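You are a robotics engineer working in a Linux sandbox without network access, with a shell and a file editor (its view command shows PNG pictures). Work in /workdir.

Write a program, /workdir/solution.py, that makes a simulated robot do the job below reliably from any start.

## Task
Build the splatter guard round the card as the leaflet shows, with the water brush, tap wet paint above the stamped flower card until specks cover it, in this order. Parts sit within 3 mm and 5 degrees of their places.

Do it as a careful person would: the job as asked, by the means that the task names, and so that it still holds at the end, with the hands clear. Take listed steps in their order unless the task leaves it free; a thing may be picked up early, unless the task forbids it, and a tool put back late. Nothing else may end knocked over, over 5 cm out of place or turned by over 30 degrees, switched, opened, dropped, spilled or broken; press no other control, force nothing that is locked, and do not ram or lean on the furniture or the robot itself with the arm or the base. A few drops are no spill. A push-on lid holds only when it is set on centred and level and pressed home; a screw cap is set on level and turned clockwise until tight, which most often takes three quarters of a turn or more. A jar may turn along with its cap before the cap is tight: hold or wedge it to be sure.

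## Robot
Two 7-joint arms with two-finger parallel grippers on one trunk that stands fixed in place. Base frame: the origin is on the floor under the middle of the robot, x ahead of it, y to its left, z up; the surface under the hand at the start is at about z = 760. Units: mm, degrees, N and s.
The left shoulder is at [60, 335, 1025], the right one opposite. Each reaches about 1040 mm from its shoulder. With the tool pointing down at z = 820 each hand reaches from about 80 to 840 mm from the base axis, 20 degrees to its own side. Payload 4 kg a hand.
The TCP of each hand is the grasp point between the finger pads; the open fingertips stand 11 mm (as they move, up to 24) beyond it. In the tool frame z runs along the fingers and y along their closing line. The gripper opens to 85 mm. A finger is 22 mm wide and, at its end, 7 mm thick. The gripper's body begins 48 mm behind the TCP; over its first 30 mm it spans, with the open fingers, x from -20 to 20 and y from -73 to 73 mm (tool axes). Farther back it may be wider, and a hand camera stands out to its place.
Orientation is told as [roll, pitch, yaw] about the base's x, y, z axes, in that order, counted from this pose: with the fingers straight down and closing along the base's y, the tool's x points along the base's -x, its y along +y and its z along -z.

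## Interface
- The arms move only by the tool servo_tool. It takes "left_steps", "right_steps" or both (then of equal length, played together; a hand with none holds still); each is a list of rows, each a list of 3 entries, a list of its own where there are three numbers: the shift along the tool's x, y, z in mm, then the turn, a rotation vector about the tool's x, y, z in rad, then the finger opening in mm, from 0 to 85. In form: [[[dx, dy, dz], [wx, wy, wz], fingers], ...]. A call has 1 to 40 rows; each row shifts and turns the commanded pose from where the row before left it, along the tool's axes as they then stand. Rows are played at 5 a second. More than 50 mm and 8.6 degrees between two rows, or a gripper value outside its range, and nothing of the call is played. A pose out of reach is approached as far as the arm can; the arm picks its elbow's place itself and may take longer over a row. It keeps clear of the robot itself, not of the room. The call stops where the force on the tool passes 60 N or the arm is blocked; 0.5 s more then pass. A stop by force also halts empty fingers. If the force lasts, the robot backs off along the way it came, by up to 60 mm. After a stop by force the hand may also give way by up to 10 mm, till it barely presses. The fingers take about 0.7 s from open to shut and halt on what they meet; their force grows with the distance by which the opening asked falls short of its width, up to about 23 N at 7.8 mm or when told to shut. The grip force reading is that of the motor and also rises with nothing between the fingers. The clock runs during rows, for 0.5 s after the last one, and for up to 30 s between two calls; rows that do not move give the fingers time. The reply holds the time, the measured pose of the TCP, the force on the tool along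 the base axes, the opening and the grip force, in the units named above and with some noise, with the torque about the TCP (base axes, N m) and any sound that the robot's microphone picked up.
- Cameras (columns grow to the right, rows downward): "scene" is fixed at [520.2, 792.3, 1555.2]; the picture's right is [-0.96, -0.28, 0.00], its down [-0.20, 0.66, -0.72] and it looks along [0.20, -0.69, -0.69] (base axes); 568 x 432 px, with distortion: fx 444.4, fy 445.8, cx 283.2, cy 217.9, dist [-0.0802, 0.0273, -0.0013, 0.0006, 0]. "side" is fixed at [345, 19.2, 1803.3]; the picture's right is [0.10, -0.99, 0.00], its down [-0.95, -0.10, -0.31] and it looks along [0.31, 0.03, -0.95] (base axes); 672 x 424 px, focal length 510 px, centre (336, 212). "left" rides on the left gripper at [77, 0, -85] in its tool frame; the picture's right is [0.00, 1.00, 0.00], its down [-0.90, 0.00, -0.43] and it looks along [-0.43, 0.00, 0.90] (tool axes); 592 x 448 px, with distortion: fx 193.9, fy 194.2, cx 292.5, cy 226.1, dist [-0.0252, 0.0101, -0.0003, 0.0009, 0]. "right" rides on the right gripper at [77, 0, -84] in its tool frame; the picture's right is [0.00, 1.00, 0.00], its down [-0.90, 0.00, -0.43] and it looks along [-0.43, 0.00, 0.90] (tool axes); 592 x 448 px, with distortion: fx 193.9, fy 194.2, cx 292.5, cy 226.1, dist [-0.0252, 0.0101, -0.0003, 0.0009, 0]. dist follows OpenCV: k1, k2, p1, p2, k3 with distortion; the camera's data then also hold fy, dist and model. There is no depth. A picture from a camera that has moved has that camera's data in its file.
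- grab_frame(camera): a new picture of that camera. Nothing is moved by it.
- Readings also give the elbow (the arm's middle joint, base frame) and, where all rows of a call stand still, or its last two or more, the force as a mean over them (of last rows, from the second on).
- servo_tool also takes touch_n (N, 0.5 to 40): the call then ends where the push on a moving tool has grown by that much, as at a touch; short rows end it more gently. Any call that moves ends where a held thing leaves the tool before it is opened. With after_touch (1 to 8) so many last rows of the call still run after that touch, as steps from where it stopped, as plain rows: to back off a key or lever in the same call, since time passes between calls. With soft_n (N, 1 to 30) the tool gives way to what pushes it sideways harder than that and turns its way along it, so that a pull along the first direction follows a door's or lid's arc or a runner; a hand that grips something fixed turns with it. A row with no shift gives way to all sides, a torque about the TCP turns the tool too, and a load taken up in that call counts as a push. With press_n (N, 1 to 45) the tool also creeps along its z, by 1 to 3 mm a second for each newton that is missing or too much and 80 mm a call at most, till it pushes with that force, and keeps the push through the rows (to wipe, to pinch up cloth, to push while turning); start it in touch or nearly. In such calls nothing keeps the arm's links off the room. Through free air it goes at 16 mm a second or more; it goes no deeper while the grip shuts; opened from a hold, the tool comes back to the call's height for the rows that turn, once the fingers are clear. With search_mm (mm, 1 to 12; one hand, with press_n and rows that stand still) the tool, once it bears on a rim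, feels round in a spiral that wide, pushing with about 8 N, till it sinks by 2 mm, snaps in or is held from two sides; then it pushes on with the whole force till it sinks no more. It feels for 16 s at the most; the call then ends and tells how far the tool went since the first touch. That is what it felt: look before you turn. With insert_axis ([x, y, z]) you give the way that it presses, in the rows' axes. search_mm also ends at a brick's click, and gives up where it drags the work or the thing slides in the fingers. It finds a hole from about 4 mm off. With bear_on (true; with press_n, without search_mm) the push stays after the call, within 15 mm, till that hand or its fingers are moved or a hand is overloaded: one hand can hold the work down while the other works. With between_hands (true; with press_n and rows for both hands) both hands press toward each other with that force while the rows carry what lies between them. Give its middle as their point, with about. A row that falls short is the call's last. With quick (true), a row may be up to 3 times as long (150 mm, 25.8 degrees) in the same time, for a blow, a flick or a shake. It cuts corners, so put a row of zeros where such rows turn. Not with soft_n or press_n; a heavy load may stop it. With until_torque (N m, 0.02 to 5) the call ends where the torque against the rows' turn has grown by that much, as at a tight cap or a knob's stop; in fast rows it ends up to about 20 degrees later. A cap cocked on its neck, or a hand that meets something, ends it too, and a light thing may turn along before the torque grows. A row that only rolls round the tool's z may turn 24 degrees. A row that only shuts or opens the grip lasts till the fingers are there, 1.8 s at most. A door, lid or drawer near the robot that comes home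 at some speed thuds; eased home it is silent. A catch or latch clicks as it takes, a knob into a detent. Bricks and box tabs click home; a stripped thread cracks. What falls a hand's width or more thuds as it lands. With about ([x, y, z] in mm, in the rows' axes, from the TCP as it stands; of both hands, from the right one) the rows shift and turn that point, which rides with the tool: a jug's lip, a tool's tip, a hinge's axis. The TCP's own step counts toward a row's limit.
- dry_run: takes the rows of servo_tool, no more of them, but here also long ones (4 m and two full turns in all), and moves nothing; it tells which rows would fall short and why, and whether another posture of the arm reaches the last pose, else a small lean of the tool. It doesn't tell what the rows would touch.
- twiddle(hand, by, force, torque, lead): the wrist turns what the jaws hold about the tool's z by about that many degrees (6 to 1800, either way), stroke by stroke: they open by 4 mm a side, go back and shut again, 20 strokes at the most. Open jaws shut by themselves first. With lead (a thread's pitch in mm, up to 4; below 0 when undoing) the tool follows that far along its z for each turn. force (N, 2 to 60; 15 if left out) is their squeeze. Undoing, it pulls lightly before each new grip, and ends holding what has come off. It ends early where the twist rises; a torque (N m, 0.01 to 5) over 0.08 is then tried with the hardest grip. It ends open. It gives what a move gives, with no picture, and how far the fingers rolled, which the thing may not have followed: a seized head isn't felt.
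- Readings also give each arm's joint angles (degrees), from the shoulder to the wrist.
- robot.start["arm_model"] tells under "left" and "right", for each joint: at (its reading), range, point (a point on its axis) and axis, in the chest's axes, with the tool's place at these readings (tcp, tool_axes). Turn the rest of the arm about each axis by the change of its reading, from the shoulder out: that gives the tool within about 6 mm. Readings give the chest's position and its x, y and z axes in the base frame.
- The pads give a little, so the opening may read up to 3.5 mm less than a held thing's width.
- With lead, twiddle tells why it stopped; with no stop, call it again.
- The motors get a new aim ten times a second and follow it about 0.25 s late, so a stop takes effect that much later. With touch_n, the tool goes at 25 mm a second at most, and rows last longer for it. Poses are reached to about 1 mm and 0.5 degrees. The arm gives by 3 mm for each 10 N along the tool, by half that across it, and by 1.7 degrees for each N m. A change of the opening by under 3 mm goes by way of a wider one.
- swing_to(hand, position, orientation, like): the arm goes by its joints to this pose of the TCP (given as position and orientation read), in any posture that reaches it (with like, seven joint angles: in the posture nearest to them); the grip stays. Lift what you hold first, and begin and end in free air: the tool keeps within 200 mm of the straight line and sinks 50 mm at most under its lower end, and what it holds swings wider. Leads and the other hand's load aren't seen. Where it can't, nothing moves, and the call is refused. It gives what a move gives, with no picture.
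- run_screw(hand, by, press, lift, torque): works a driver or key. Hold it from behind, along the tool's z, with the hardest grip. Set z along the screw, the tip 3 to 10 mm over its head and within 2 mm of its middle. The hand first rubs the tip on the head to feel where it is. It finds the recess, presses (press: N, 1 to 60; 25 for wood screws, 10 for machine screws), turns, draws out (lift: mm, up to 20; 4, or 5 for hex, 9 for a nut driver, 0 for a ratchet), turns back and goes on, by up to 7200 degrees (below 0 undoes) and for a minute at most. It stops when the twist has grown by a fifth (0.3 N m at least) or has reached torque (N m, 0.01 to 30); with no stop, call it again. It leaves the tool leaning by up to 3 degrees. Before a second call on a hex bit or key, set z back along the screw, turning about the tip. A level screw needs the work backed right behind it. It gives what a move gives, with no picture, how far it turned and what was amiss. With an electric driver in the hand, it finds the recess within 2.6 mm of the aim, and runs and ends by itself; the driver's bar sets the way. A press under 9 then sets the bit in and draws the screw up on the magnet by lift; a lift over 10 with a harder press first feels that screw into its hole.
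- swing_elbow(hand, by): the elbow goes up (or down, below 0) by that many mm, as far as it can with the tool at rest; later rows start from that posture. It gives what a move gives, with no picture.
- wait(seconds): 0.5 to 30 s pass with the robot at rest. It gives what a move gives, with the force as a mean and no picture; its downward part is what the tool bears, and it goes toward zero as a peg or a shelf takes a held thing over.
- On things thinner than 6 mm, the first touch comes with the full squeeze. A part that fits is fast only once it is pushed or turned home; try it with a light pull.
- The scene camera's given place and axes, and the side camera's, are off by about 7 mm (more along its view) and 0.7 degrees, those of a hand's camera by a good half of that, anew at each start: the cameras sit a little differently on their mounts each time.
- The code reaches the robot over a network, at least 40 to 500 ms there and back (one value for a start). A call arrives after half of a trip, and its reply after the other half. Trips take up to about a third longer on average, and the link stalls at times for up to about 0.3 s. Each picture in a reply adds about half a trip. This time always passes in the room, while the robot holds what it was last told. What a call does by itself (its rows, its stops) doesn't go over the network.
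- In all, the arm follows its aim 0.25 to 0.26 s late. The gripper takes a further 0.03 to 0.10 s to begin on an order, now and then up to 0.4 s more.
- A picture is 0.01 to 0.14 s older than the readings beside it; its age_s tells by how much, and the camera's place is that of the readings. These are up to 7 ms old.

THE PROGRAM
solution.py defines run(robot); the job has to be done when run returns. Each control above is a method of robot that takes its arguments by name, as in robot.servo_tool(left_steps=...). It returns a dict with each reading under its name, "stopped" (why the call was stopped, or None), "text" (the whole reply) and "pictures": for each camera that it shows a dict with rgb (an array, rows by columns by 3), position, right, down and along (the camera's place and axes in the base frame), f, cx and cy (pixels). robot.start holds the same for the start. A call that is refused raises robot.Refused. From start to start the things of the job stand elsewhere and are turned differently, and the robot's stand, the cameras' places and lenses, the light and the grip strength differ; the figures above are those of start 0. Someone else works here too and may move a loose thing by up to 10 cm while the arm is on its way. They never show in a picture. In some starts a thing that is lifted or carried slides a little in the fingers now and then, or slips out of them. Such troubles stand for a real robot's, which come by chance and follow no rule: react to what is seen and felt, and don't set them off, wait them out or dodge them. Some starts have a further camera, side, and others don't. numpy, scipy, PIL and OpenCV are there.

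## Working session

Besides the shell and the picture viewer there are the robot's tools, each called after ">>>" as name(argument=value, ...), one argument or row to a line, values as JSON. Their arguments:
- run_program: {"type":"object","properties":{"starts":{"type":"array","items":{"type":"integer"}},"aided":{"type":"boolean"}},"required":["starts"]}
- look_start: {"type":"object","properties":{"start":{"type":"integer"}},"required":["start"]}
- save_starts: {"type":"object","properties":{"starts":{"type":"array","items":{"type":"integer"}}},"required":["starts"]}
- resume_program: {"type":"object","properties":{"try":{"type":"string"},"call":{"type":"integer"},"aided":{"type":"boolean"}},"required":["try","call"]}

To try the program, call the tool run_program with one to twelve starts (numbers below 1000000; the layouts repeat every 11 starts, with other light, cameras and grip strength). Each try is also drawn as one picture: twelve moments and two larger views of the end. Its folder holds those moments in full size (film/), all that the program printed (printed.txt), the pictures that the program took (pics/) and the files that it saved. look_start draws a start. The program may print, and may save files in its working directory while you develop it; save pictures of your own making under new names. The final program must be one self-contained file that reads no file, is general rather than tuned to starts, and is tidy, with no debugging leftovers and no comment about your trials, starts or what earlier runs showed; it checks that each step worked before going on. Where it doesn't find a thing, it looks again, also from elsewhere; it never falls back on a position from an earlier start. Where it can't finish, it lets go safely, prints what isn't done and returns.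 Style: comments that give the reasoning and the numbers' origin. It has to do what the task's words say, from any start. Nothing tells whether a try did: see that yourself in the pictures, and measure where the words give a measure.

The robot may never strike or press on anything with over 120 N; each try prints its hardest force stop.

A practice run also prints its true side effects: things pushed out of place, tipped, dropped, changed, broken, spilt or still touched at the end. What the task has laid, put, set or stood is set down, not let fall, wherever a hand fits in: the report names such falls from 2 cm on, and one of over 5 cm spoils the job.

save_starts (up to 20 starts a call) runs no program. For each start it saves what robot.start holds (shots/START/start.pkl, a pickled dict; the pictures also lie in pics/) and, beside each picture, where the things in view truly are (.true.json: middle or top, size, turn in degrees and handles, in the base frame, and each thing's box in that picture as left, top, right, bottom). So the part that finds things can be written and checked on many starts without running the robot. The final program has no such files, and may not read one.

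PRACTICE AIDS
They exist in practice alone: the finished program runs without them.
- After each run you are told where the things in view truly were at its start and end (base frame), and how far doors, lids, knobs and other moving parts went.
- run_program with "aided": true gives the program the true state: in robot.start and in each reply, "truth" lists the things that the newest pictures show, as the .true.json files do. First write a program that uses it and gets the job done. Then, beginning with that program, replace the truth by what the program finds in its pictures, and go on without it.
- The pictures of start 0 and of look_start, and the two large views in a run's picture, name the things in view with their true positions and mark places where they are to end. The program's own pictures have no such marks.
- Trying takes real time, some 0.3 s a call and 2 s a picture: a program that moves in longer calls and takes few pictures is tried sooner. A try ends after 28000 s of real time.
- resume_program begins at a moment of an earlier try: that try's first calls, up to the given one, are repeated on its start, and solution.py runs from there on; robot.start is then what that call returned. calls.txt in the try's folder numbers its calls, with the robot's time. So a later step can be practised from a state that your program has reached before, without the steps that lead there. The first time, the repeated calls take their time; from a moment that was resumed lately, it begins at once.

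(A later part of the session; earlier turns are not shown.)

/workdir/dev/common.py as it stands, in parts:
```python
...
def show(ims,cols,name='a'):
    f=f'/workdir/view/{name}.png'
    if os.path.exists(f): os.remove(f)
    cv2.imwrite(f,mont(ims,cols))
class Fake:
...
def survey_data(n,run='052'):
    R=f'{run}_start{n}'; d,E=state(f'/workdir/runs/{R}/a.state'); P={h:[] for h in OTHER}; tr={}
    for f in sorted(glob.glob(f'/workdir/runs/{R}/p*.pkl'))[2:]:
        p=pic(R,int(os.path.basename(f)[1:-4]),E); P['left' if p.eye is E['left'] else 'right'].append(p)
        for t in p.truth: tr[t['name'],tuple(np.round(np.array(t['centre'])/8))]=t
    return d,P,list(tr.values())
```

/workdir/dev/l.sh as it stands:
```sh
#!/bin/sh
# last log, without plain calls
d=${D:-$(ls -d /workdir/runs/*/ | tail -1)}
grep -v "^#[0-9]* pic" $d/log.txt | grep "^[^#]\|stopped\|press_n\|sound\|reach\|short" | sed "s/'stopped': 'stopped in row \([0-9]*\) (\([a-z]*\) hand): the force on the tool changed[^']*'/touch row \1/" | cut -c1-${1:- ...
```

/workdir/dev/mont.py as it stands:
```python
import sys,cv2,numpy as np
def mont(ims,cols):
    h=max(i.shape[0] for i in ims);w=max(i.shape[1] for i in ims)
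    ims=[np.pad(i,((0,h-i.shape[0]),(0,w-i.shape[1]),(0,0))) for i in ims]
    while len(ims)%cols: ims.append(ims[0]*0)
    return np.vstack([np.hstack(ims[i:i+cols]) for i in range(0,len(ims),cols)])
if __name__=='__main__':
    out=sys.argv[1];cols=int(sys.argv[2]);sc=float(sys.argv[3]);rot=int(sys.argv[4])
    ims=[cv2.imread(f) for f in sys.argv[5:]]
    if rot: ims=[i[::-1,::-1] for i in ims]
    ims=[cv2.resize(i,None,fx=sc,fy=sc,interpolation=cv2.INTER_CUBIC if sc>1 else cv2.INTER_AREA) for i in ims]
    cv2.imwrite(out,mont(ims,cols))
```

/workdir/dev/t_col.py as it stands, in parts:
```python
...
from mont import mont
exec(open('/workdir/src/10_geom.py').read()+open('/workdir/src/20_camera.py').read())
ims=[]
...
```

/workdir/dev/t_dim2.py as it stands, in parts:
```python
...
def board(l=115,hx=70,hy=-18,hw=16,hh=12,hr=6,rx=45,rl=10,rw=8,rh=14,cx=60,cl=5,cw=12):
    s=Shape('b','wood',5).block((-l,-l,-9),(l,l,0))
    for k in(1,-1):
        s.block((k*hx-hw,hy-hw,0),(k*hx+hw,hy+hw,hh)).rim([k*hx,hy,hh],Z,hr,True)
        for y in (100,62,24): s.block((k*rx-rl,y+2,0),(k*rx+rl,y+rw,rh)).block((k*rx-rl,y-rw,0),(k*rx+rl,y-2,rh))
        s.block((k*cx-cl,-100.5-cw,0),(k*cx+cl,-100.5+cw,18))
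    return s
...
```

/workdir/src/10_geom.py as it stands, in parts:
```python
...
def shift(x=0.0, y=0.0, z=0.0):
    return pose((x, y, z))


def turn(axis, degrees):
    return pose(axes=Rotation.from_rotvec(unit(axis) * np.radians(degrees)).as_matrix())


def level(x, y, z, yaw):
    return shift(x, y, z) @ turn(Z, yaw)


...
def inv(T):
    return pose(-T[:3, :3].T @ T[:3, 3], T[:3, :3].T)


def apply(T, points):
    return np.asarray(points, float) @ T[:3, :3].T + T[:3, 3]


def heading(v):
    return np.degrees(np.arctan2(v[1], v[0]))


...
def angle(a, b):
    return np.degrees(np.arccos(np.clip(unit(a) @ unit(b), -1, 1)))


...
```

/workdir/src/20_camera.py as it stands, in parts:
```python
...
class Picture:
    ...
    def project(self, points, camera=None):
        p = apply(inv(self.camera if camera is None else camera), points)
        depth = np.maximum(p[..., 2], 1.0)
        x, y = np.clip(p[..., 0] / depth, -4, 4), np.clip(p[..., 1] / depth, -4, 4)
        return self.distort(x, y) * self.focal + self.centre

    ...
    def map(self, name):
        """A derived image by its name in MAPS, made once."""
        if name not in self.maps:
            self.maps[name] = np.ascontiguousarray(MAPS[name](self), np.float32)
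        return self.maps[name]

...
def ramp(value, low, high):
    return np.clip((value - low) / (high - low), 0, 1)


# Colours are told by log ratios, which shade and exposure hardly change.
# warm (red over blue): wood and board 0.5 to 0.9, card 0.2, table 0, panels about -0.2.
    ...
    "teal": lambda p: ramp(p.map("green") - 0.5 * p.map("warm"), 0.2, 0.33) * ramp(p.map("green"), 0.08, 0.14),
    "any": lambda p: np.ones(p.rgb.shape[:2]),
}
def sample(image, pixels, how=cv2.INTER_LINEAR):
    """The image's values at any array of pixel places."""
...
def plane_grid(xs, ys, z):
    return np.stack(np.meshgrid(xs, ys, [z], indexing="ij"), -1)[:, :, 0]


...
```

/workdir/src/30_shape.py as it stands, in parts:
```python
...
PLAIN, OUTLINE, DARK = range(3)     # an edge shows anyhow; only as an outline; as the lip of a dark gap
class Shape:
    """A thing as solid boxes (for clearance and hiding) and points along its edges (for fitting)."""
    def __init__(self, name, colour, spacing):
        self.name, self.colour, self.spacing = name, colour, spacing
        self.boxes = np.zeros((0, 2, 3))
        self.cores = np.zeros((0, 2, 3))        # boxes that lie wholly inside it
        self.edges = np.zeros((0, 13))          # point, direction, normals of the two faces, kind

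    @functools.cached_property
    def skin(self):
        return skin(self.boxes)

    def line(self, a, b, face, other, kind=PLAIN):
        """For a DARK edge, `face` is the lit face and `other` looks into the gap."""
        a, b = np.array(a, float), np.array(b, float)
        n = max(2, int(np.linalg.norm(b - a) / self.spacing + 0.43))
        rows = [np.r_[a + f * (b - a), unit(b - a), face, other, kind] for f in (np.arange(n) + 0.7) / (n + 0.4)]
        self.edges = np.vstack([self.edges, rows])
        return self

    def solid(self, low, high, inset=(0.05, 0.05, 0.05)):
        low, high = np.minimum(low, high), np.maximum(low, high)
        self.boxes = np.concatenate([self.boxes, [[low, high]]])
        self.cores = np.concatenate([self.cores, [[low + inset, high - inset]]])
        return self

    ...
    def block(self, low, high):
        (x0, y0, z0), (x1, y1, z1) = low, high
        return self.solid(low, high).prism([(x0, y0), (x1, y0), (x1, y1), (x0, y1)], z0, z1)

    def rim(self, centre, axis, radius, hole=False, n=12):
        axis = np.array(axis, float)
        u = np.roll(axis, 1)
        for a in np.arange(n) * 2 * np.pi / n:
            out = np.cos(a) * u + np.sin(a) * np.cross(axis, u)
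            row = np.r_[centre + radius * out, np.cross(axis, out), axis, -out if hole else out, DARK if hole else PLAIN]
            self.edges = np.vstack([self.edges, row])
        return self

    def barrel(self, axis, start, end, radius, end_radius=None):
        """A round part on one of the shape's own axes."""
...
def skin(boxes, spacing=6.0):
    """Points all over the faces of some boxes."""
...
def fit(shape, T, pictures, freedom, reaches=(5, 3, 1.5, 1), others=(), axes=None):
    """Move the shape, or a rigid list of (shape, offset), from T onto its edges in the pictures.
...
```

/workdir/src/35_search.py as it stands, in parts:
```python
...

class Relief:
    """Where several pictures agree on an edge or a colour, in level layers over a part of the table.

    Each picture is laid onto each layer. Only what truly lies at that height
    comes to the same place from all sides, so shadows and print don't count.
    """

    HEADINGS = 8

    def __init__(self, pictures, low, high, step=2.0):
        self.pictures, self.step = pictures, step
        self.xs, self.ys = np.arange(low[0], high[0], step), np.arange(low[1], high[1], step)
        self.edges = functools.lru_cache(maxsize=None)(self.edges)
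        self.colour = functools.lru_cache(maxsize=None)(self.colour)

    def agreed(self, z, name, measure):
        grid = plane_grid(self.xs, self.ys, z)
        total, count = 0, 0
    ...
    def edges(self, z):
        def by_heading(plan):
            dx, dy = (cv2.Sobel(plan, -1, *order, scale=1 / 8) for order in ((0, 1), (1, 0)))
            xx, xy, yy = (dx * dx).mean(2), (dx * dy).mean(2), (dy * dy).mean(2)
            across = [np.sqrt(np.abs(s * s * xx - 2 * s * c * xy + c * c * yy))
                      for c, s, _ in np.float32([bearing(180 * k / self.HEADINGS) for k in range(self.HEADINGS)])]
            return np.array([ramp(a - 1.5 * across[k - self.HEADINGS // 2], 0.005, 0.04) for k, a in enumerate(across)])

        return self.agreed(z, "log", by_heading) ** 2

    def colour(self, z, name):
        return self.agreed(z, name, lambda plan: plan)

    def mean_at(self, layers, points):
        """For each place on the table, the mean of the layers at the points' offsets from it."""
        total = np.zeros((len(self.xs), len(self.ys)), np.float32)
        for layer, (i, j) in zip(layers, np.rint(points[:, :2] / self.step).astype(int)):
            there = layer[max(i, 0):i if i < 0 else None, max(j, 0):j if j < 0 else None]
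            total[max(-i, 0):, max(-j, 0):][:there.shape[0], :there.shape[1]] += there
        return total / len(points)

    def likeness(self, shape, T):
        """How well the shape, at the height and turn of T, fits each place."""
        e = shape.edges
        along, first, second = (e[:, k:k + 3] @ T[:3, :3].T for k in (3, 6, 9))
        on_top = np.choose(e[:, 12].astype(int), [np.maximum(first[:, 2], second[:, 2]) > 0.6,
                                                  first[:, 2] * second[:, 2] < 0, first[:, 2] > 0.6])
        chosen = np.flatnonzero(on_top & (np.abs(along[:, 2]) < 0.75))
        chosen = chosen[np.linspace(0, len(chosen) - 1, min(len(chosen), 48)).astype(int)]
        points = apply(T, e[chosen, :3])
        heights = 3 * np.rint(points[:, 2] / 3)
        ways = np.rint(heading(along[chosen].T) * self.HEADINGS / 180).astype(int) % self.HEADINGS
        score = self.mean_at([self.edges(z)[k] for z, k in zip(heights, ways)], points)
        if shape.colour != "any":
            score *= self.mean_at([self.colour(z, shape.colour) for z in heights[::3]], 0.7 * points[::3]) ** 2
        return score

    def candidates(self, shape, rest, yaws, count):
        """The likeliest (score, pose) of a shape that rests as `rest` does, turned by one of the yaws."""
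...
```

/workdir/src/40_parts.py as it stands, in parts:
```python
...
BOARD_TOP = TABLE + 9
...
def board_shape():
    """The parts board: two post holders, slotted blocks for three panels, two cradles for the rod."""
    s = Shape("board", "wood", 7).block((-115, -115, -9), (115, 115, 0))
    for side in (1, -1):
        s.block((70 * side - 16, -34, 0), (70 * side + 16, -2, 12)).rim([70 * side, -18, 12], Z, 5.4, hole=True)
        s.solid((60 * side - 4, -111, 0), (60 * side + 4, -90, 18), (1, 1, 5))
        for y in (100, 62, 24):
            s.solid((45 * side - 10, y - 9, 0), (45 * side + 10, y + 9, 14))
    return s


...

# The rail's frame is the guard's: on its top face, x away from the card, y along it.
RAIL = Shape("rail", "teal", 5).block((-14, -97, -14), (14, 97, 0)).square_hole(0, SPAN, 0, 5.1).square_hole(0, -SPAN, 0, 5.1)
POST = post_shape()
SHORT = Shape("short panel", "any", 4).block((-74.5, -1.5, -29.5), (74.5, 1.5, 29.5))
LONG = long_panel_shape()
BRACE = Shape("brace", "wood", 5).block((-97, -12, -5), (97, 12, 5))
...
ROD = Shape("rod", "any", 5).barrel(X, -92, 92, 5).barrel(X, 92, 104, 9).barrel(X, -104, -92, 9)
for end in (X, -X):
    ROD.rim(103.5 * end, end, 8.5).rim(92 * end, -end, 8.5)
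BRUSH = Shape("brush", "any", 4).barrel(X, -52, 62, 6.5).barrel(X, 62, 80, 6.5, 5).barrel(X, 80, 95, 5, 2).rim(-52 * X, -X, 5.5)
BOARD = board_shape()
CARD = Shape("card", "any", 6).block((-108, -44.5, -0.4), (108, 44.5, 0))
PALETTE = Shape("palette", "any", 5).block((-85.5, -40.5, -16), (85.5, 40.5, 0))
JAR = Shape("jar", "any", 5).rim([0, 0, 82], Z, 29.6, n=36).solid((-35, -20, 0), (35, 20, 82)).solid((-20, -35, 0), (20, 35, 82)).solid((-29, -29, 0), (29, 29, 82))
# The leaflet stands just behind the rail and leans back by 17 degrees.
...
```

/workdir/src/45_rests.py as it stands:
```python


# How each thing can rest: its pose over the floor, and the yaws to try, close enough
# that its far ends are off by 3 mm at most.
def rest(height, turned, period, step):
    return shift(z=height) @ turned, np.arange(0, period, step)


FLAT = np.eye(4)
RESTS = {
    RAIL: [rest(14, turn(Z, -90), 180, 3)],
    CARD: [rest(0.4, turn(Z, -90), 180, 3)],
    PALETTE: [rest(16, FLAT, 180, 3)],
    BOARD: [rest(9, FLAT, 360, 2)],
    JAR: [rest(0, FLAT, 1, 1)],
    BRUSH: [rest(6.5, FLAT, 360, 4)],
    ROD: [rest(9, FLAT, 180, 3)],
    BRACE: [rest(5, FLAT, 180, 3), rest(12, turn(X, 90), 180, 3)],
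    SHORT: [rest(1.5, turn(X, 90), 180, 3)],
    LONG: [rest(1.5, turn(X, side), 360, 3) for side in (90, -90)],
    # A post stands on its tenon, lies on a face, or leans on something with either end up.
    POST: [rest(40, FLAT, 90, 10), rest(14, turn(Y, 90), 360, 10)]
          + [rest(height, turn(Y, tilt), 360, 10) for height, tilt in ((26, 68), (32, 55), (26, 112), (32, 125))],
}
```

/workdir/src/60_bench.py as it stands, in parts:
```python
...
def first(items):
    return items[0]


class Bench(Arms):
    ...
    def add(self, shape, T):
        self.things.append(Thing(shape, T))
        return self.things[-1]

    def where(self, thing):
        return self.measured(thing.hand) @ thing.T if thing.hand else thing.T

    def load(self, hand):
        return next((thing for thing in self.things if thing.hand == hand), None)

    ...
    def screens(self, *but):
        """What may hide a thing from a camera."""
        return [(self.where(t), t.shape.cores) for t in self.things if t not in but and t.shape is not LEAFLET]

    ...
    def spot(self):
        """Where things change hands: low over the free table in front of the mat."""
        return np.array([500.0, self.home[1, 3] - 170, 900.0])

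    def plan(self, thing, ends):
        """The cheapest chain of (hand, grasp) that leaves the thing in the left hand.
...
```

```bash
cd /workdir; cat > dev/t_pal.py <<'EOF'
exec(open('/workdir/dev/common.py').read())
ims=[]
for n,k in ((12,0),(13,2),(20,4),(21,6)):
    d,P,tr=survey_data(n); c=[t['centre'] for t in tr if 'palette' in t['name']][0]; b=[t['centre'] for t in tr if t['name']=='water brush'][0]
    p=P['left'][k]
    g=apply(level(c[0],c[1],778,-55),plane_grid(np.arange(-95,95,1/3),np.arange(50,-50,-1/3),0)).transpose(1,0,2)
    a=sample(p.map('balanced'),p.project(g),cv2.INTER_CUBIC)
    g=apply(level(b[0],b[1],770,180),plane_grid(np.arange(-70,120,1/3),np.arange(16,-16,-1/3),0)).transpose(1,0,2)
    ims.append(np.clip(np.vstack([a,sample(p.map('balanced'),p.project(g),cv2.INTER_CUBIC)]),0,255).astype(np.uint8)[...,::-1])
show(ims,2)
for n in (12,13,20,21,15):
    d,P,tr=survey_data(n); b=[t['centre'] for t in tr if t['name']=='water brush'][0]
    T=level(b[0],b[1],770,180); xs=np.arange(-60,115,10)
    f=lambda y:np.median([sample(p.map('light'),p.project(apply(T,np.c_[xs,0*xs+y,0*xs]))) for p in P['left']],0)
    print(n,f(0)-np.median(f(20)),np.median(f(20)),np.median(f(-160)))
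EOF
python3 dev/t_pal.py
```

```text
12 [ 0.1   0.51  0.57  0.3   0.3   0.26  0.3   0.17  0.28  0.28  0.29  0.06 -0.36 -0.41 -0.73 -0.6  -0.34 -0.13] 4.592142 5.2855873
13 [ 0.14  0.5   0.54  0.34  0.15  0.17  0.15  0.27  0.26  0.24  0.31 -0.01 -0.3  -0.38 -0.62 -1.02 -0.39 -0.11] 4.639262 5.3059454
20 [ 0.13  0.48  0.63  0.4   0.33  0.32  0.31  0.29  0.28  0.27  0.29  0.11 -0.3  -0.21 -0.64 -1.04 -0.51 -0.07] 4.6158986 5.3261538
21 [ 0.18  0.52  0.46  0.28  0.05  0.11  0.21  0.23  0.2   0.19  0.22  0.05 -0.34 -0.39 -0.76 -0.9  -0.4  -0.21] 4.671827 5.3314147
15 [ 0.17  0.46  0.54  0.24  0.22  0.31  0.32  0.28  0.3   0.28  0.32  0.05 -0.31 -0.46 -0.71 -0.79 -0.35 -0.13] 4.5665083 5.2771378
```

View /workdir/view/a.png

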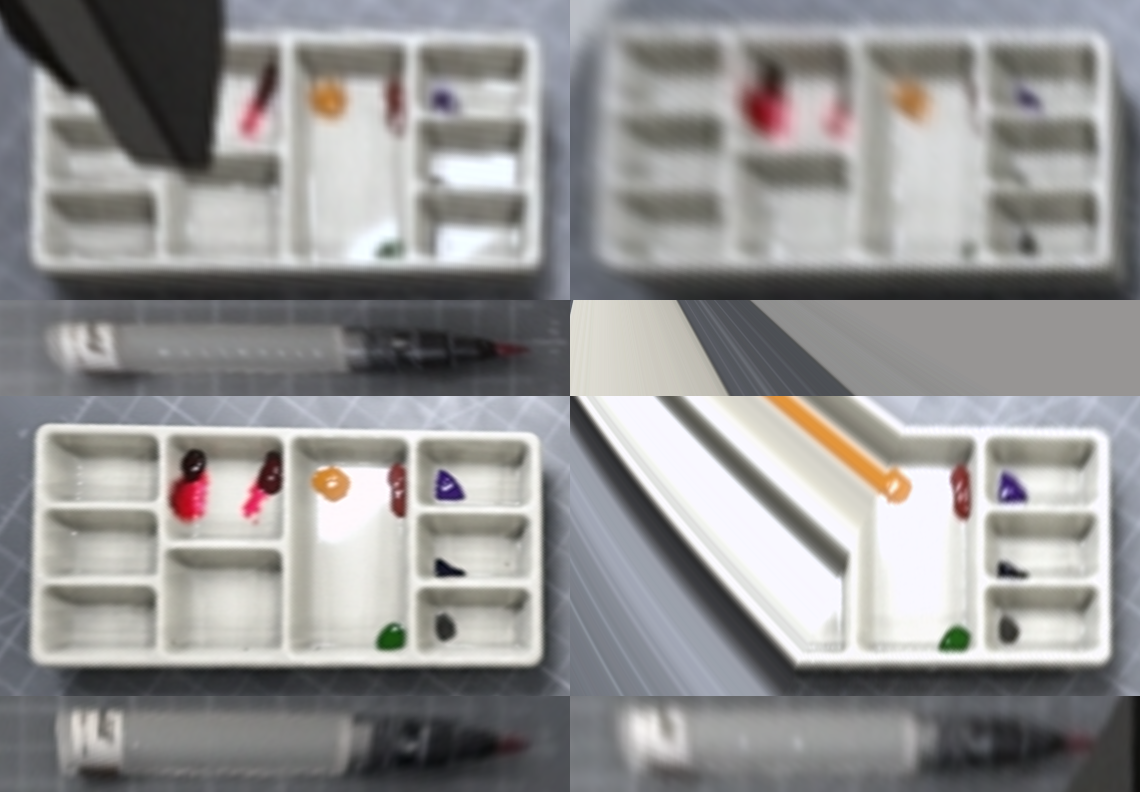

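```bash
cd /workdir; python3 - <<'EOF'
p='src/20_camera.py'; s=open(p).read()
s=s.replace('''# Colours are told by log ratios''','''def surround(light):
    """The median brightness within some 30 pixels."""
    small = cv2.medianBlur((40 * light[::4, ::4]).astype(np.uint8), 15)
    return cv2.resize(small, light.shape[::-1]) / 40


# Colours are told by log ratios''')
s=s.replace('''    "any": lambda p''','''    "crimson": lambda p: ramp(p.map("green"), -0.1, -0.25),
    "dark": lambda p: ramp(p.map("light") - surround(p.map("light")), -0.1, -0.35),
    "fair": lambda p: 1 - p.map("dark"),
    "any": lambda p''')
open(p,'w').write(s)
p='src/30_shape.py'; s=open(p).read()
s=s.replace('''normals of the two faces, kind
''','''normals of the two faces, kind
        self.spots = []                         # (colour, points) that tell it from things of like outline
''')
s=s.replace('''    def solid(self''','''    def spot(self, colour, *points):
        self.spots.append((colour, np.array(points, float)))
        return self

    def solid(self''')
open(p,'w').write(s)
p='src/40_parts.py'; s=open(p).read()
s=s.replace('''PALETTE = Shape("palette", "any", 5).block((-85.5, -40.5, -16), (85.5, 40.5, 0))
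''','''PALETTE = palette_shape()
''')
s=s.replace('''# The rail's frame is the guard's''','''def palette_shape():
    """170 by 80, in four columns of wells. The tops of its walls are brighter than anything beside them."""
    s = Shape("palette", "any", 5).solid((-85, -40, -15), (85, 40, 0))
    for side in (1, -1):
        s.line((-81, 40 * side, 0), (81, 40 * side, 0), Z, side * Y, DARK)
        for x in (85, 43.5, 2, -39.5):
            s.line((x * side, -36, 0), (x * side, 36, 0), Z, side * X, DARK)
    return s.spot("crimson", (-33, 20, -11), (-35, 30, -10), (-10, 28, -10))


# The rail's frame is the guard's''')
s=s.replace('''    ROD.rim(103.5 * end, end, 8.5).rim(92 * end, -end, 8.5)
''','''    ROD.rim(103.5 * end, end, 8.5).rim(92 * end, -end, 8.5)
ROD.spot("teal", 98 * X, -98 * X)
''')
s=s.replace('''BOARD = board_shape()''','''BRUSH.spot("dark", 65 * X, 75 * X, 82 * X, 88 * X).spot("fair", -45 * X, -15 * X, 15 * X, 35 * X)
BOARD = board_shape()''')
open(p,'w').write(s)
p='src/45_rests.py'; s=open(p).read()
s=s.replace("PALETTE: [rest(16, FLAT, 180, 3)]","PALETTE: [rest(15, FLAT, 360, 3)]")
s+='''# The board's slots and cradles, where a part is looked for first.
RACK = {LONG: [shift(4, 100, 36.5), shift(4, 62, 36.5)], SHORT: [shift(0, 24, 29.5)], ROD: [shift(0, -100.5, 17)]}
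'''
open(p,'w').write(s)
p='src/35_search.py'; s=open(p).read()
s=s.replace('''        heights = 3 * np.rint(points[:, 2] / 3)
        ways''','''        ways''')
s=s.replace('''zip(heights, ways)], points)
        if shape.colour != "any":
            score *= self.mean_at([self.colour(z, shape.colour) for z in heights[::3]], 0.7 * points[::3]) ** 2
        return score
''','''zip(layer(points), ways)], points)
        for name, spots in shape.spots + [(shape.colour, 0.7 * e[chosen[::3], :3])] * (shape.colour != "any"):
            points = apply(T, spots)
            score *= self.mean_at([self.colour(z, name) for z in layer(points)], points) ** 2
        return score
''')
s=s.replace('''class Relief:''','''def layer(points):
    return 3 * np.rint(points[:, 2] / 3)


class Relief:''').replace('''        for layer, (i, j) in zip(layers, np.rint(points[:, :2] / self.step).astype(int)):
            there = layer[''','''        for plan, (i, j) in zip(layers, np.rint(points[:, :2] / self.step).astype(int)):
            there = plan[''')
open(p,'w').write(s)
EOF
cat > dev/t_find.py <<'EOF'
exec(open('/workdir/dev/common.py').read())
W={RAIL:'rail',CARD:'card',PALETTE:'palette',BRUSH:'brush',BOARD:'board',JAR:'jar',LONG:'long',SHORT:'short',ROD:'rod',BRACE:'brace',POST:'post'}
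def err(sh,T,tr):
    ts=[t for t in tr if W[sh] in t['name']]
    if not ts: return ''
    c=apply(T,[0,0,1.5*(sh is POST)])
    t=min(ts,key=lambda t:np.linalg.norm(t['centre']-c)); e=c-t['centre']
    return f"{np.hypot(*e[:2]):.0f}"+(f",z{e[2]:.0f},t{angle(T[:3,2],Z):.0f}/{t['tilt']},h{heading(T[:3,2]):.0f}" if sh is POST else f",y{heading(T[:3,0]):.0f}")
class S(Bench):
    def vacant(self, shape, T):
        inner = apply(T, 0.7 * shape.skin[::7] + 0.3 * shape.skin.mean(0))
        for U, boxes in [(self.where(t), t.shape.boxes) for t in self.things]:
            local = apply(inv(U), inner)[:, None]
            if ((local > boxes[:, 0] - 1) & (local < boxes[:, 1] + 1)).all(2).any(1).mean() > 0.25:
                return False
        return True
    def search(self, shape, relief):
        guesses = [self.board.T @ at @ end for at in RACK.get(shape, []) for end in (FLAT,turn(Z,180))]
        for U, yaws in RESTS[shape]*(shape not in RACK):
            for z in ((TABLE,) if shape in (BOARD,JAR) else (MAT,) if shape in (RAIL,CARD,PALETTE,BRUSH) else (TABLE+1,BOARD_TOP)):
                guesses += [T for _, T in relief.candidates(shape, shift(z=z) @ U, yaws, 10) if self.vacant(shape, T)][:2 if shape is POST else 3]
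        free=(4,4,4,6,6,6) if shape is POST else (4,4,1,.5,.5,3)
        ft=lambda T:fit(shape,T,relief.pictures,free,(6,4,2,1.5,1),self.screens())[::-1]
        f=sorted([x for x in map(ft,guesses) if self.vacant(shape,x[1])],key=lambda x:-x[0])
        second=next((q for q,T in f if np.linalg.norm((T-f[0][1])[:3,3])>4),0)
        if shape is POST: 
            f=sorted([ft(f[0][1]),ft(f[0][1]@turn(X,180))],key=lambda x:-x[0]); second=f'{second:.2f} flip {f[1][0]:.2f}'
        else: second=f'{second:.2f}'
        self.add(shape,f[0][1]); return f'{f[0][0]:.2f}/{second} '
for n in map(int,sys.argv[1:]):
    d,P,tr=survey_data(n); H=d['home'][:2,3]; s=S(Fake(P['left'][-1].read)); s.home=d['home']; t0=time.time(); out=[]
    RL=Relief(P['left'],H+[-400,-270],H+[60,420]); RR=Relief(P['right'],H+[-440,-760],H+[100,-200])
    for sh in (RAIL,CARD,PALETTE,BRUSH,BOARD,JAR,LONG,LONG,SHORT,ROD,BRACE,POST,POST):
        r=s.search(sh,RL if sh in(RAIL,CARD,PALETTE,BRUSH) else RR)
        if sh is BOARD: s.board=s.things[-1]
        out.append(W[sh][:3]+' '+r+err(sh,s.things[-1].T,tr))
    print(n,f'{time.time()-t0:.0f}s',' | '.join(out).replace('0.','.'))
    pickle.dump([(t.shape.name,t.T) for t in s.things],open(f'/workdir/runs/052_start{n}/things.pkl','wb'))
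EOF
python3 dev/t_find.py $(seq 11 21)
```

```text
bash:  6315 Killed                     python3 dev/t_find.py $(seq 11 21)
```

```bash
cd /workdir; python3 - <<'EOF'
p='src/35_search.py'; s=open(p).read()
s=s.replace('''        self.edges = functools.lru_cache(maxsize=None)(self.edges)
        self.colour = functools.lru_cache(maxsize=None)(self.colour)

    def agreed(self, z, name, measure):
''','''        self.layers = {}

    def agreed(self, z, name, measure):
        if (z, name) not in self.layers:
            self.layers[z, name] = self.mean_view(z, name, measure)
        return self.layers[z, name]

    def mean_view(self, z, name, measure):
''')
s=s.replace('''        return self.agreed(z, "log", by_heading) ** 2
''','''        return self.agreed(z, "log", by_heading)
''').replace("self.edges(z)[k] for z, k","self.edges(z)[k] ** 2 for z, k")
open(p,'w').write(s)
EOF
/usr/bin/time -v python3 -u dev/t_find.py $(seq 11 21) 2>&1 | grep -v "^\s" ; true
```

```text
bash: line 188: /usr/bin/time: No such file or directory
```

```bash
cd /workdir; echo "    import resource; print('   MB',resource.getrusage(0).ru_maxrss//1024) if n==21 else 0" >> dev/t_find.py; python3 -u dev/t_find.py $(seq 11 21) 2>&1
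```

```text
11 21s rai .91/.62 0,y-0 | car .99/.88 1,y0 | pal .87/.27 1,y-55 | bru .94/.76 1,y180 | boa .55/.32 0,y0 | jar .89/.49 2,y0 | lon .86/.76 0,y0 | lon .80/.00 1,y0 | sho .92/.00 0,y0 | rod .82/.00 0,y-180 | bra .81/.63 0,y0 | pos .88/.76 flip .85 0,z-1,t0/0,h-1 | pos .76/.43 flip .73 1,z-0,t0/0,h110
12 20s rai .83/.56 0,y0 | car .99/.76 0,y0 | pal .84/.16 1,y-55 | bru .92/.58 4,y179 | boa .68/.48 0,y-0 | jar .94/.35 1,y0 | lon .87/.79 0,y-0 | lon .84/.00 1,y-0 | sho .95/.00 0,y-0 | rod .87/.00 0,y-0 | bra .87/.66 1,y-0 | pos .88/.85 flip .84 1,z1,t90/90,h1 | pos .85/.39 flip .83 0,z0,t0/0,h137
13 20s rai .88/.60 0,y0 | car 1.00/.77 0,y0 | pal .82/.20 0,y-55 | bru .90/.50 1,y180 | boa .56/.39 0,y-1 | jar .86/.32 1,y0 | lon .81/.76 1,y-1 | lon .83/.00 0,y-1 | sho .89/.00 0,y180 | rod .73/.00 0,y-1 | bra .78/.58 1,y169 | pos .84/.84 flip .79 0,z0,t90/90,h-133 | pos .84/.37 flip .80 1,z1,t90/90,h-153
14 20s rai .89/.59 0,y0 | car 1.00/.78 0,y0 | pal .19/.00 334,y-4 | bru .70/.67 80,y-177 | boa .60/.34 0,y0 | jar .93/.42 2,y-0 | lon .85/.85 0,y0 | lon .85/.00 0,y0 | sho .93/.00 0,y0 | rod .88/.00 0,y180 | bra .87/.67 0,y-0 | pos .88/.86 flip .87 0,z0,t1/0,h136 | pos .86/.36 flip .84 0,z0,t1/0,h135
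15 19s rai .77/.49 0,y0 | car 1.00/.78 1,y1 | pal .80/.14 0,y-55 | bru .54/.50 80,y-5 | boa .58/.43 0,y-0 | jar .89/.28 1,y0 | lon .77/.72 1,y-0 | lon .75/.00 1,y-0 | sho .89/.00 1,y180 | rod .78/.00 1,y-0 | bra .83/.63 1,y-0 | pos .81/.75 flip .77 1,z-1,t1/0,h120 | pos .75/.38 flip .75 1,z-1,t0/0,h157
16 17s rai .85/.56 0,y0 | car 1.00/.87 1,y0 | pal .85/.27 0,y-55 | bru .72/.71 78,y-176 | boa .66/.47 0,y0 | jar .86/.35 2,y-0 | lon .89/.80 0,y0 | lon .84/.00 0,y0 | sho .95/.00 0,y-180 | rod .74/.00 0,y180 | bra .87/.68 0,y176 | pos .94/.90 flip .89 0,z-0,t0/0,h83 | pos .90/.70 flip .83 1,z-0,t63/63,h-89
17 18s rai .77/.50 1,y0 | car 1.00/.77 1,y0 | pal .81/.18 1,y-55 | bru .86/.56 1,y180 | boa .54/.33 0,y-1 | jar .83/.29 1,y0 | lon .81/.77 0,y-1 | lon .80/.00 0,y-1 | sho .86/.00 0,y179 | rod .76/.00 1,y179 | bra .80/.59 0,y-1 | pos .85/.83 flip .82 1,z-0,t0/0,h64 | pos .83/.38 flip .80 1,z0,t1/0,h117
18 18s rai .90/.62 0,y0 | car .99/.84 1,y1 | pal .87/.29 1,y-55 | bru .68/.67 75,y-4 | boa .56/.41 0,y-0 | jar .87/.28 2,y-0 | lon .82/.73 0,y0 | lon .79/.00 0,y0 | sho .88/.00 0,y-180 | rod .78/.00 0,y180 | bra .82/.61 0,y-0 | pos .84/.75 flip .78 0,z0,t1/0,h134 | pos .75/.37 flip .71 0,z0,t1/0,h48
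19 16s rai .86/.57 1,y0 | car 1.00/.87 0,y0 | pal .84/.17 1,y-55 | bru .60/.46 4,y-178 | boa .62/.44 1,y-2 | jar .93/.28 1,y-0 | lon .87/.85 0,y-2 | lon .89/.00 0,y-2 | sho .95/.00 0,y-2 | rod .79/.00 1,y178 | bra .89/.67 0,y174 | pos .91/.90 flip .86 1,z0,t67/67,h-79 | pos .90/.31 flip .86 1,z0,t0/0,h109
20 17s rai .91/.63 0,y0 | car .99/.89 0,y0 | pal .86/.22 0,y-55 | bru .93/.40 1,y180 | boa .60/.42 0,y0 | jar .88/.32 2,y-0 | lon .87/.80 0,y0 | lon .83/.00 0,y0 | sho .92/.00 0,y-180 | rod .80/.00 0,y-180 | bra .82/.62 0,y0 | pos .86/.86 flip .82 1,z1,t1/0,h101 | pos .86/.40 flip .83 1,z1,t0/0,h140
21 18s rai .86/.57 1,y-0 | car 1.00/.86 0,y1 | pal .84/.19 1,y-55 | bru .70/.64 8,y-179 | boa .61/.36 0,y-0 | jar .90/.35 2,y0 | lon .87/.81 0,y-0 | lon .87/.00 0,y0 | sho .93/.00 0,y0 | rod .76/.00 0,y0 | bra .78/.33 0,y138 | pos .92/.87 flip .86 1,z-0,t54/54,h-100 | pos .87/.34 flip .81 0,z-0,t1/0,h102
   MB 574
```

```bash
cd /workdir; python3 - <<'EOF'
p='src/20_camera.py'; s=open(p).read()
a=s.index('def surround(light)'); b=s.index('# Colours are told')
s=s[:a]+'''def hollow(image, width):
    """How far each pixel lies under its surroundings, for spots and lines narrower than `width` pixels."""
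    return cv2.morphologyEx(image, cv2.MORPH_BLACKHAT, np.ones((width, width), np.uint8))


'''+s[b:]
s=s.replace('''ramp(p.map("light") - surround(p.map("light")), -0.1, -0.35)''','''ramp(hollow(p.map("light"), 19), 0.2, 0.55)''')
s=s.replace('''ramp(p.map("green"), -0.1, -0.25)''','''ramp(p.map("log") @ np.float32([1, -1, 0]), 0.12, 0.4)''')
open(p,'w').write(s)
p='src/30_shape.py'; s=open(p).read()
s=s.replace('''    def rim(self, centre, axis, radius, hole=False, n=12):
        axis = np.array(axis, float)
        u = np.roll(axis, 1)
        for a in np.arange(n) * 2 * np.pi / n:
            out = np.cos(a) * u + np.sin(a) * np.cross(axis, u)
            row = np.r_[centre + radius * out, np.cross(axis, out), axis, -out if hole else out, DARK if hole else PLAIN]
            self.edges = np.vstack([self.edges, row])
        return self
''','''    def rim(self, centre, axis, radius, of="end", n=12):
        """The round edge of an end, of a hole, or of a collar where a barrel turns dark."""
        axis = np.array(axis, float)
        u = np.roll(axis, 1)
        for a in np.arange(n) * 2 * np.pi / n:
            out = np.cos(a) * u + np.sin(a) * np.cross(axis, u)
            faces = {"end": (*axis, *out, PLAIN), "hole": (*axis, *-out, DARK), "collar": (*out, *axis, DARK)}[of]
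            self.edges = np.vstack([self.edges, np.r_[centre + radius * out, np.cross(axis, out), faces]])
        return self
''')
open(p,'w').write(s)
p='src/40_parts.py'; s=open(p).read()
s=s.replace("hole=True",'"hole"').replace('''BRUSH.spot("dark", 65 * X, 75 * X, 82 * X, 88 * X).spot("fair", -45 * X, -15 * X, 15 * X, 35 * X)''','''BRUSH.rim(47 * X, X, 6.5, "collar", 32).rim(-52 * X, -X, 6, "collar", 24)
BRUSH.spot("dark", 58 * X, 70 * X, 80 * X, 88 * X).spot("fair", -45 * X, -15 * X, 15 * X, 40 * X)''')
s=s.replace(".barrel(X, 80, 95, 5, 2).rim(-52 * X, -X, 5.5)",".barrel(X, 80, 95, 5, 2)")
open(p,'w').write(s)
EOF
cat > dev/t_br.py <<'EOF'
exec(open('/workdir/dev/common.py').read())
ENDS=Shape('ends','wood',2).block((-4.9,-4.9,-40),(4.9,4.9,-30)).barrel(Z,30,39,4).barrel(Z,39,43,4,3).rim(43*Z,Z,3).solid((-14,-14,-29.9),(14,14,29.9))
for n in map(int,sys.argv[1:]):
    d,P,tr=survey_data(n); H=d['home'][:2,3]
    R=Relief(P['left'],H+[-400,-270],H+[60,420]); out=[]
    for sh,w in ((BRUSH,'water brush'),(PALETTE,'porcelain palette')):
        c=[t['centre'] for t in tr if t['name']==w][0]
        f=[(s,*fit(sh,T,R.pictures,(4,4,1,.5,.5,3),(6,4,2,1.5,1))) for s,T in R.candidates(sh,shift(z=MAT)@RESTS[sh][0][0],RESTS[sh][0][1],3)]
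        out+=[f'[{s:.2f} {q:.2f} {(T[:2,3]-c[:2]).round(1)}]' for s,T,q in f]+['|']
    for nm,T in pickle.load(open(f'/workdir/runs/052_start{n}/things.pkl','rb'))[-2:]:
        out.append('%.2f/%.2f'%tuple(fit(ENDS,T@F,P['right'],(.3,.3,.3,.3,.3,.3),(1.5,1))[1] for F in (FLAT,turn(X,180))))
    print(n,*out)
EOF
python3 dev/t_br.py $(seq 11 21) | sed 's/0\././g;s/  */ /g'
```

```text
11 [.43 .51 [139.3 156.8]] [.43 .48 [138.8 145. ]] [.42 .90 [-4.7 -.4]] | [.37 .87 [.5 .6]] [.27 .16 [ 83.5 -259.2]] [.23 .27 [ 124.4 -313.6]] | .76/.57 .65/.46
12 [.46 .38 [137.7 163.9]] [.43 .43 [139.4 144.9]] [.43 .41 [139.6 189.8]] | [.31 .84 [.8 .3]] [.28 .16 [ 8.7 -259.4]] [.26 .16 [ 127.5 -315.1]] | .82/.47 .71/.59
13 [.46 .36 [138.2 164.7]] [.44 .40 [139.3 141.5]] [.44 .39 [139.9 178.4]] | [.31 .82 [.1 .2]] [.27 .14 [ 85.6 -258.1]] [.26 .20 [ 124.7 -313. ]] | .71/.35 .70/.39
14 [.49 .33 [138.2 163.7]] [.47 .38 [137.7 133. ]] [.47 .36 [137.8 127.3]] | [.27 .12 [ 85. -258.8]] [.27 .81 [.5 .4]] [.25 .19 [ 123.9 -31.1]] | .83/.62 .80/.63
15 [.49 .33 [137.7 165.8]] [.47 .36 [139.8 186.4]] [.46 .36 [139.8 136.3]] | [.27 .14 [ 128.1 -318. ]] [.27 .80 [.1 . ]] [.27 .14 [ 8.7 -257.6]] | .71/.45 .73/.51
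16 [.43 .51 [137.2 114.9]] [.43 .61 [ -2.9 -73. ]] [.42 .62 [-12.8 -72.5]] | [.36 .85 [.1 .5]] [.27 .27 [ 129.3 -314. ]] [.26 .18 [ 81.4 -258.7]] | .81/.58 .86/.38
17 [.48 .34 [137.3 164.7]] [.47 .37 [137.8 137.7]] [.45 .38 [138.4 20. ]] | [.30 .81 [ .5 -.3]] [.28 .16 [ 8.4 -257.9]] [.25 .18 [ 122.8 -314.8]] | .59/.45 .68/.42
18 [.45 .53 [194.8 297.2]] [.43 .49 [139. 141.8]] [.43 .90 [-4.7 -1.2]] | [.41 .87 [.3 .7]] [.31 .29 [ 129.6 -314.6]] [.29 .18 [ 81.3 -258.6]] | .73/.41 .74/.40
19 [.46 .42 [139.6 156.9]] [.46 .45 [139.8 144.6]] [.45 .44 [139.1 132.1]] | [.30 .84 [1. .6]] [.27 .17 [ 128.7 -314. ]] [.27 .16 [ 81.9 -259.8]] | .90/.45 .73/.56
20 [.47 .35 [137.7 157. ]] [.46 .46 [138.4 131.3]] [.43 .46 [137.9 105.6]] | [.36 .86 [ .4 -.1]] [.28 .16 [ 87.9 -255.5]] [.26 .22 [ 126.8 -31.1]] | .75/.51 .78/.46
21 [.48 .42 [139.6 145.1]] [.46 .36 [138.1 164.2]] [.44 .90 [-5. -.9]] | [.31 .84 [.5 .6]] [.28 .19 [ 128.2 -315. ]] [.26 .15 [ 81.2 -259.4]] | .81/.43 .80/.55
```

```bash
cd /workdir; python3 - <<'EOF'
p='src/20_camera.py'; s=open(p).read()
s=s.replace('''ramp(p.map("log") @ np.float32([1, -1, 0]), 0.12, 0.4)''','''ramp(p.map("green"), -0.05, -0.15)''')
s=s.replace('''"fair": lambda p: 1 - p.map("dark"),''','''"fair": lambda p: (1 - p.map("dark")) * ramp(hollow(-p.map("light"), 19), -0.3, 0.25),''')
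open(p,'w').write(s)
p='src/40_parts.py'; s=open(p).read()
s=s.replace('''BRUSH.rim(47 * X, X, 6.5, "collar", 32).rim(-52 * X, -X, 6, "collar", 24)''','''BRUSH.rim(52 * X, X, 6.5, "collar", 32).rim(-52 * X, -X, 6, n=24)''')
s=s.replace('''15 * X, 40 * X)
''','''15 * X, 40 * X)
''')
open(p,'w').write(s)
EOF
sed -i 's/R.candidates(sh,shift(z=MAT)@RESTS\[sh\]\[0\]\[0\],RESTS\[sh\]\[0\]\[1\],3)/R.candidates(sh,shift(z=MAT)@RESTS[sh][0][0],RESTS[sh][0][1],3 if sh is BRUSH else 2)/' dev/t_br.py; python3 dev/t_br.py $(seq 11 21) | sed 's/\b0\././g;s/  */ /g' | cut -d'|' -f1,2
```

```text
11 [.42 .93 [ .1 -.7]] [.35 .69 [-11.9 -74.8]] [.35 .64 [ 1.5 -74.7]] | [.42 .87 [.5 .5]] [.27 .16 [ 83.5 -259.2]] 
12 [.43 .93 [-.5 -.7]] [.29 .46 [ -9.4 -77.2]] [.27 .43 [ -1.3 -77.5]] | [.39 .84 [.8 .3]] [.28 .16 [ 80.7 -259.4]] 
13 [.44 .92 [-.1 -.5]] [.24 .45 [-20.8 -77.7]] [.23 .53 [196.5 465.7]] | [.37 .82 [.1 .2]] [.27 .14 [ 85.6 -258.1]] 
14 [.41 .84 [-.4 -.5]] [.35 .58 [ -5.6 -72.6]] [.30 .58 [-32.3 -72.5]] | [.30 .81 [.5 .4]] [.28 .12 [ 85. -258.8]] 
15 [.41 .86 [.2 .1]] [.30 .45 [-18.6 -75.9]] [.27 .48 [-38.2 -76.4]] | [.34 .80 [.1 . ]] [.28 .14 [ 128.1 -318. ]] 
16 [.45 .96 [ .3 -.4]] [.39 .62 [ .3 -73.8]] [.38 .63 [-12.7 -72.7]] | [.43 .85 [.1 .5]] [.27 .26 [ 128.9 -313.9]] 
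17 [.48 .85 [-.8 -.7]] [.29 .45 [ -7.9 -74.8]] [.24 .54 [ 30.5 -74.7]] | [.36 .81 [ .5 -.3]] [.28 .16 [ 80.4 -257.9]] 
18 [.45 .95 [ .1 -1.3]] [.33 .57 [196.8 468.3]] [.29 .64 [-18.5 -72.7]] | [.45 .87 [.3 .7]] [.31 .29 [ 129.6 -314.6]] 
19 [.44 .92 [-.5 -.9]] [.25 .41 [-39.9 440.3]] [.25 .42 [-29.3 421.6]] | [.36 .84 [1. .5]] [.27 .17 [ 128.7 -314. ]] 
20 [.43 .92 [-.6 -.6]] [.25 .56 [196.4 464.9]] [.23 .45 [-42.5 443.8]] | [.42 .86 [ .4 -.1]] [.28 .16 [ 87.9 -255.5]] 
21 [.43 .93 [-.1 -1.5]] [.31 .51 [ .5 -73.1]] [.25 .53 [ 42.5 -72.7]] | [.37 .84 [.5 .6]] [.28 .19 [ 128.2 -315. ]] 
```

```bash
cd /workdir; for r in 049 050 051; do echo == $r; D=$(ls -d runs/${r}*) dev/l.sh 210 | grep -v "^#"; done | cut -c1-210 | sed 's/  */ /g' | head -90
```

```text
== 049
taps (-55, 0, 130) one f 1 at 67 {'pitch': 5, 'roll': 15} dt 2.0 
 blots [] all 11 NEW 11 mean [-79. 1. 18.] sd [13. 15. 8.] grip -24.7 off -0.0 angle 32
 tuft 0.8 4.6
taps (0, 0, 130) one f 0 at 67 {'pitch': 5, 'roll': 15} dt 1.5 
 blots [] all 14 NEW 4 mean [-14. -8. 11.] sd [42. 18. 8.] grip -27.6 off 4.8 angle 35
 tuft 0.68 4.5
taps (50, 10, 130) two f 0 at 67 {'pitch': 5, 'roll': 15} dt 0.7 
 blots [] all 29 NEW 17 mean [44. -8. 13.] sd [12. 16. 8.] grip -32.6 off 4.1 angle 33
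 tuft 0.54 5.0
taps (-25, 0, 130) two f 1 at 67 {'pitch': 5, 'roll': 15} dt 1.1 
 blots [] all 31 NEW 1 mean [ 37. -21. 18.] sd [0. 0. 0.] grip -34.0 off 6.3 angle 34
 tuft 0.48 5.0
 blots [] all 32 NEW 2 mean [58. 1. 4.] sd [8. 5. 0.] grip -34.2 off 6.3 angle 35
 tuft 0.83 4.5
taps (25, 0, 130) one f 0.5 at 67 {'pitch': 5, 'roll': 15} dt 1.4 
 blots [] all 30 NEW 1 mean [-102. 10. 4.] sd [0. 0. 0.] grip -37.0 off 8.4 angle 37
 tuft 0.75 5.1
taps (-60, 0, 130) one f 1 at 52 {'pitch': 5, 'roll': 15} dt 1.6 
 blots [] all 42 NEW 10 mean [-75. -15. 18.] sd [12. 16. 10.] grip -42.0 off 8.7 angle 38
 tuft 0.68 4.3
taps (50, 10, 130) one f 1 at 80 {'pitch': 5, 'roll': 15} dt 1.5 
 blots [] all 56 NEW 19 mean [ 42. -13. 15.] sd [11. 11. 7.] grip -44.2 off 11.3 angle 37
 tuft 0.63 4.9
taps (0, 0, 130) one f 1 at 35 {'pitch': 5, 'roll': 15} dt 1.5 
 blots [] all 68 NEW 14 mean [ 16. -11. 14.] sd [43. 21. 6.] grip -55.0 off 1.1 angle 34
 tuft 0.4 4.8
SAVED c call 87
== 050
 blots [] all 0 NEW 0 grip -22.9 off -3.0 angle 30
 tuft 0.97 5.1
order 10 n 2 F 7.8 blots [] all 0 NEW 0 grip -22.2 off -3.1 angle 30
 tuft 0.69 7.8
 relaxed blots [] all 0 NEW 0 grip -22.2 off -3.1 angle 30
 tuft 0.71 2.9
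order 9 n 2 F 12.0 blots [] all 0 NEW 0 grip -23.3 off -2.6 angle 30
 tuft 0.65 12.0
 relaxed blots [] all 0 NEW 0 grip -23.2 off -2.6 angle 30
 tuft 0.65 4.5
order 8 n 2 F 14.2 blots [(-67, 30, 11)] all 0 NEW 0 grip -22.9 off -2.2 angle 30
 tuft 0.39 14.2
 relaxed blots [(-67, 30, 11)] all 0 NEW 0 grip -23.0 off -2.4 angle 30
 tuft 0.38 4.0
order 8 n 2 F 14.4 blots [(-67, 30, 12), (-52, 29, 9)] all 0 NEW 0 grip -22.8 off -2.0 angle 30
 tuft 0.49 14.4
 relaxed blots [(-67, 30, 12), (-52, 29, 9)] all 0 NEW 0 grip -22.8 off -2.0 angle 30
 tuft 0.49 4.1
order 8 n 20 F 14.6 blots [(-67, 30, 12), (-52, 29, 9)] all 2 NEW 2 mean [-36. 26. 6.] sd [2. 2. 0.] grip -22.9 off -2.3 angle 30
 tuft 0.59 14.6
 relaxed blots [(-67, 30, 12), (-52, 29, 9)] all 2 NEW 0 grip -22.8 off -2.5 angle 30
 tuft 0.59 3.4
order 6 n 2 F 16.2 blots [(-67, 30, 12), (-52, 29, 9)] all 2 NEW 0 grip -23.0 off -2.2 angle 30
 tuft 0.16 16.2
 relaxed blots [(-67, 30, 12), (-52, 29, 9)] all 2 NEW 0 grip -23.0 off -2.2 angle 30
 tuft 0.16 4.3
order 0 n 2 F 26.7 blots [(-67, 30, 12), (-52, 29, 9)] all 3 NEW 1 mean [-40. 25. 7.] sd [0. 0. 0.] grip -23.0 off -3.4 angle 29
 tuft 0.09 26.7
 relaxed blots [(-67, 30, 12), (-52, 29, 10)] all 3 NEW 1 mean [-42. 26. 7.] sd [0. 0. 0.] grip -23.2 off -2.2 angle 30
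 tuft 0.07 4.7
order 0 n 2 F 26.7 blots [(-67, 29, 11), (-52, 29, 9)] all 3 NEW 1 mean [-37. 27. 4.] sd [0. 0. 0.] grip -22.5 off -3.0 angle 30
 tuft 0.07 26.7
 relaxed blots [(-67, 30, 11), (-52, 29, 9)] all 3 NEW 0 grip -22.5 off -3.1 angle 30
 tuft 0.06 4.3
order 0 n 2 F 27.1 blots [(-67, 30, 11), (-52, 29, 9)] all 3 NEW 1 mean [-37. 33. 6.] sd [0. 0. 0.] grip -22.9 off -3.0 angle 29
 tuft 0.07 27.1
 relaxed blots [(-67, 30, 11), (-52, 29, 9)] all 3 NEW 0 grip -22.9 off -3.0 angle 29
 tuft 0.07 4.9
order 0 n 20 F 26.7 blots [(-67, 30, 11), (-52, 29, 9)] all 2 NEW 0 grip -22.5 off -3.0 angle 29
 tuft 0.08 26.7
 relaxed blots [(-67, 30, 11), (-52, 29, 9)] all 2 NEW 0 grip -22.5 off -3.0 angle 29
 tuft 0.07 4.7
order 8 n 2 F 14.4 blots [(-67, 30, 11), (-52, 29, 9)] all 3 NEW 1 mean [46. 32. 5.] sd [0. 0. 0.] grip -22.6 off -3.1 angle 30
 tuft 0.07 14.4
 relaxed blots [(-67, 30, 11), (-52, 29, 9)] all 4 NEW 1 mean [48. 30. 4.] sd [0. 0. 0.] grip -22.6 off -3.2 angle 30
 tuft 0.09 4.0
order 8 n 2 F 14.5 blots [(-67, 30, 11), (-52, 29, 9)] all 4 NEW 0 grip -22.3 off -3.1 angle 30
 tuft 0.07 14.5
 relaxed blots [(-67, 30, 12), (-52, 29, 9)] all 4 NEW 0 grip -22.3 off -3.1 angle 30
 tuft 0.07 4.5
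order 8 n 2 F 15.2 blots [(-67, 30, 12), (-52, 29, 9)] all 3 NEW 0 grip -22.6 off -3.1 angle 30
 tuft 0.07 15.2
 relaxed blots [(-67, 30, 12), (-52, 29, 9)] all 3 NEW 0 grip -22.6 off -3.1 angle 30
 tuft 0.07 4.0
order 8 n 2 F 15.3 blots [(-67, 30, 12), (-52, 29, 9)] all 4 NEW 0 grip -22.5 off -2.5 angle 30
 tuft 0.08 15.3
 relaxed blots [(-67, 30, 12), (-52, 29, 9)] all 5 NEW 1 mean [44. 32. 5.] sd [0. 0. 0.] grip -22.5 off -2.5 angle 30
 tuft 0.08 3.8
== 051
SAVED b call 5
 blots [] all 0 NEW 0 grip -17.2 off -0.5 angle 1
```

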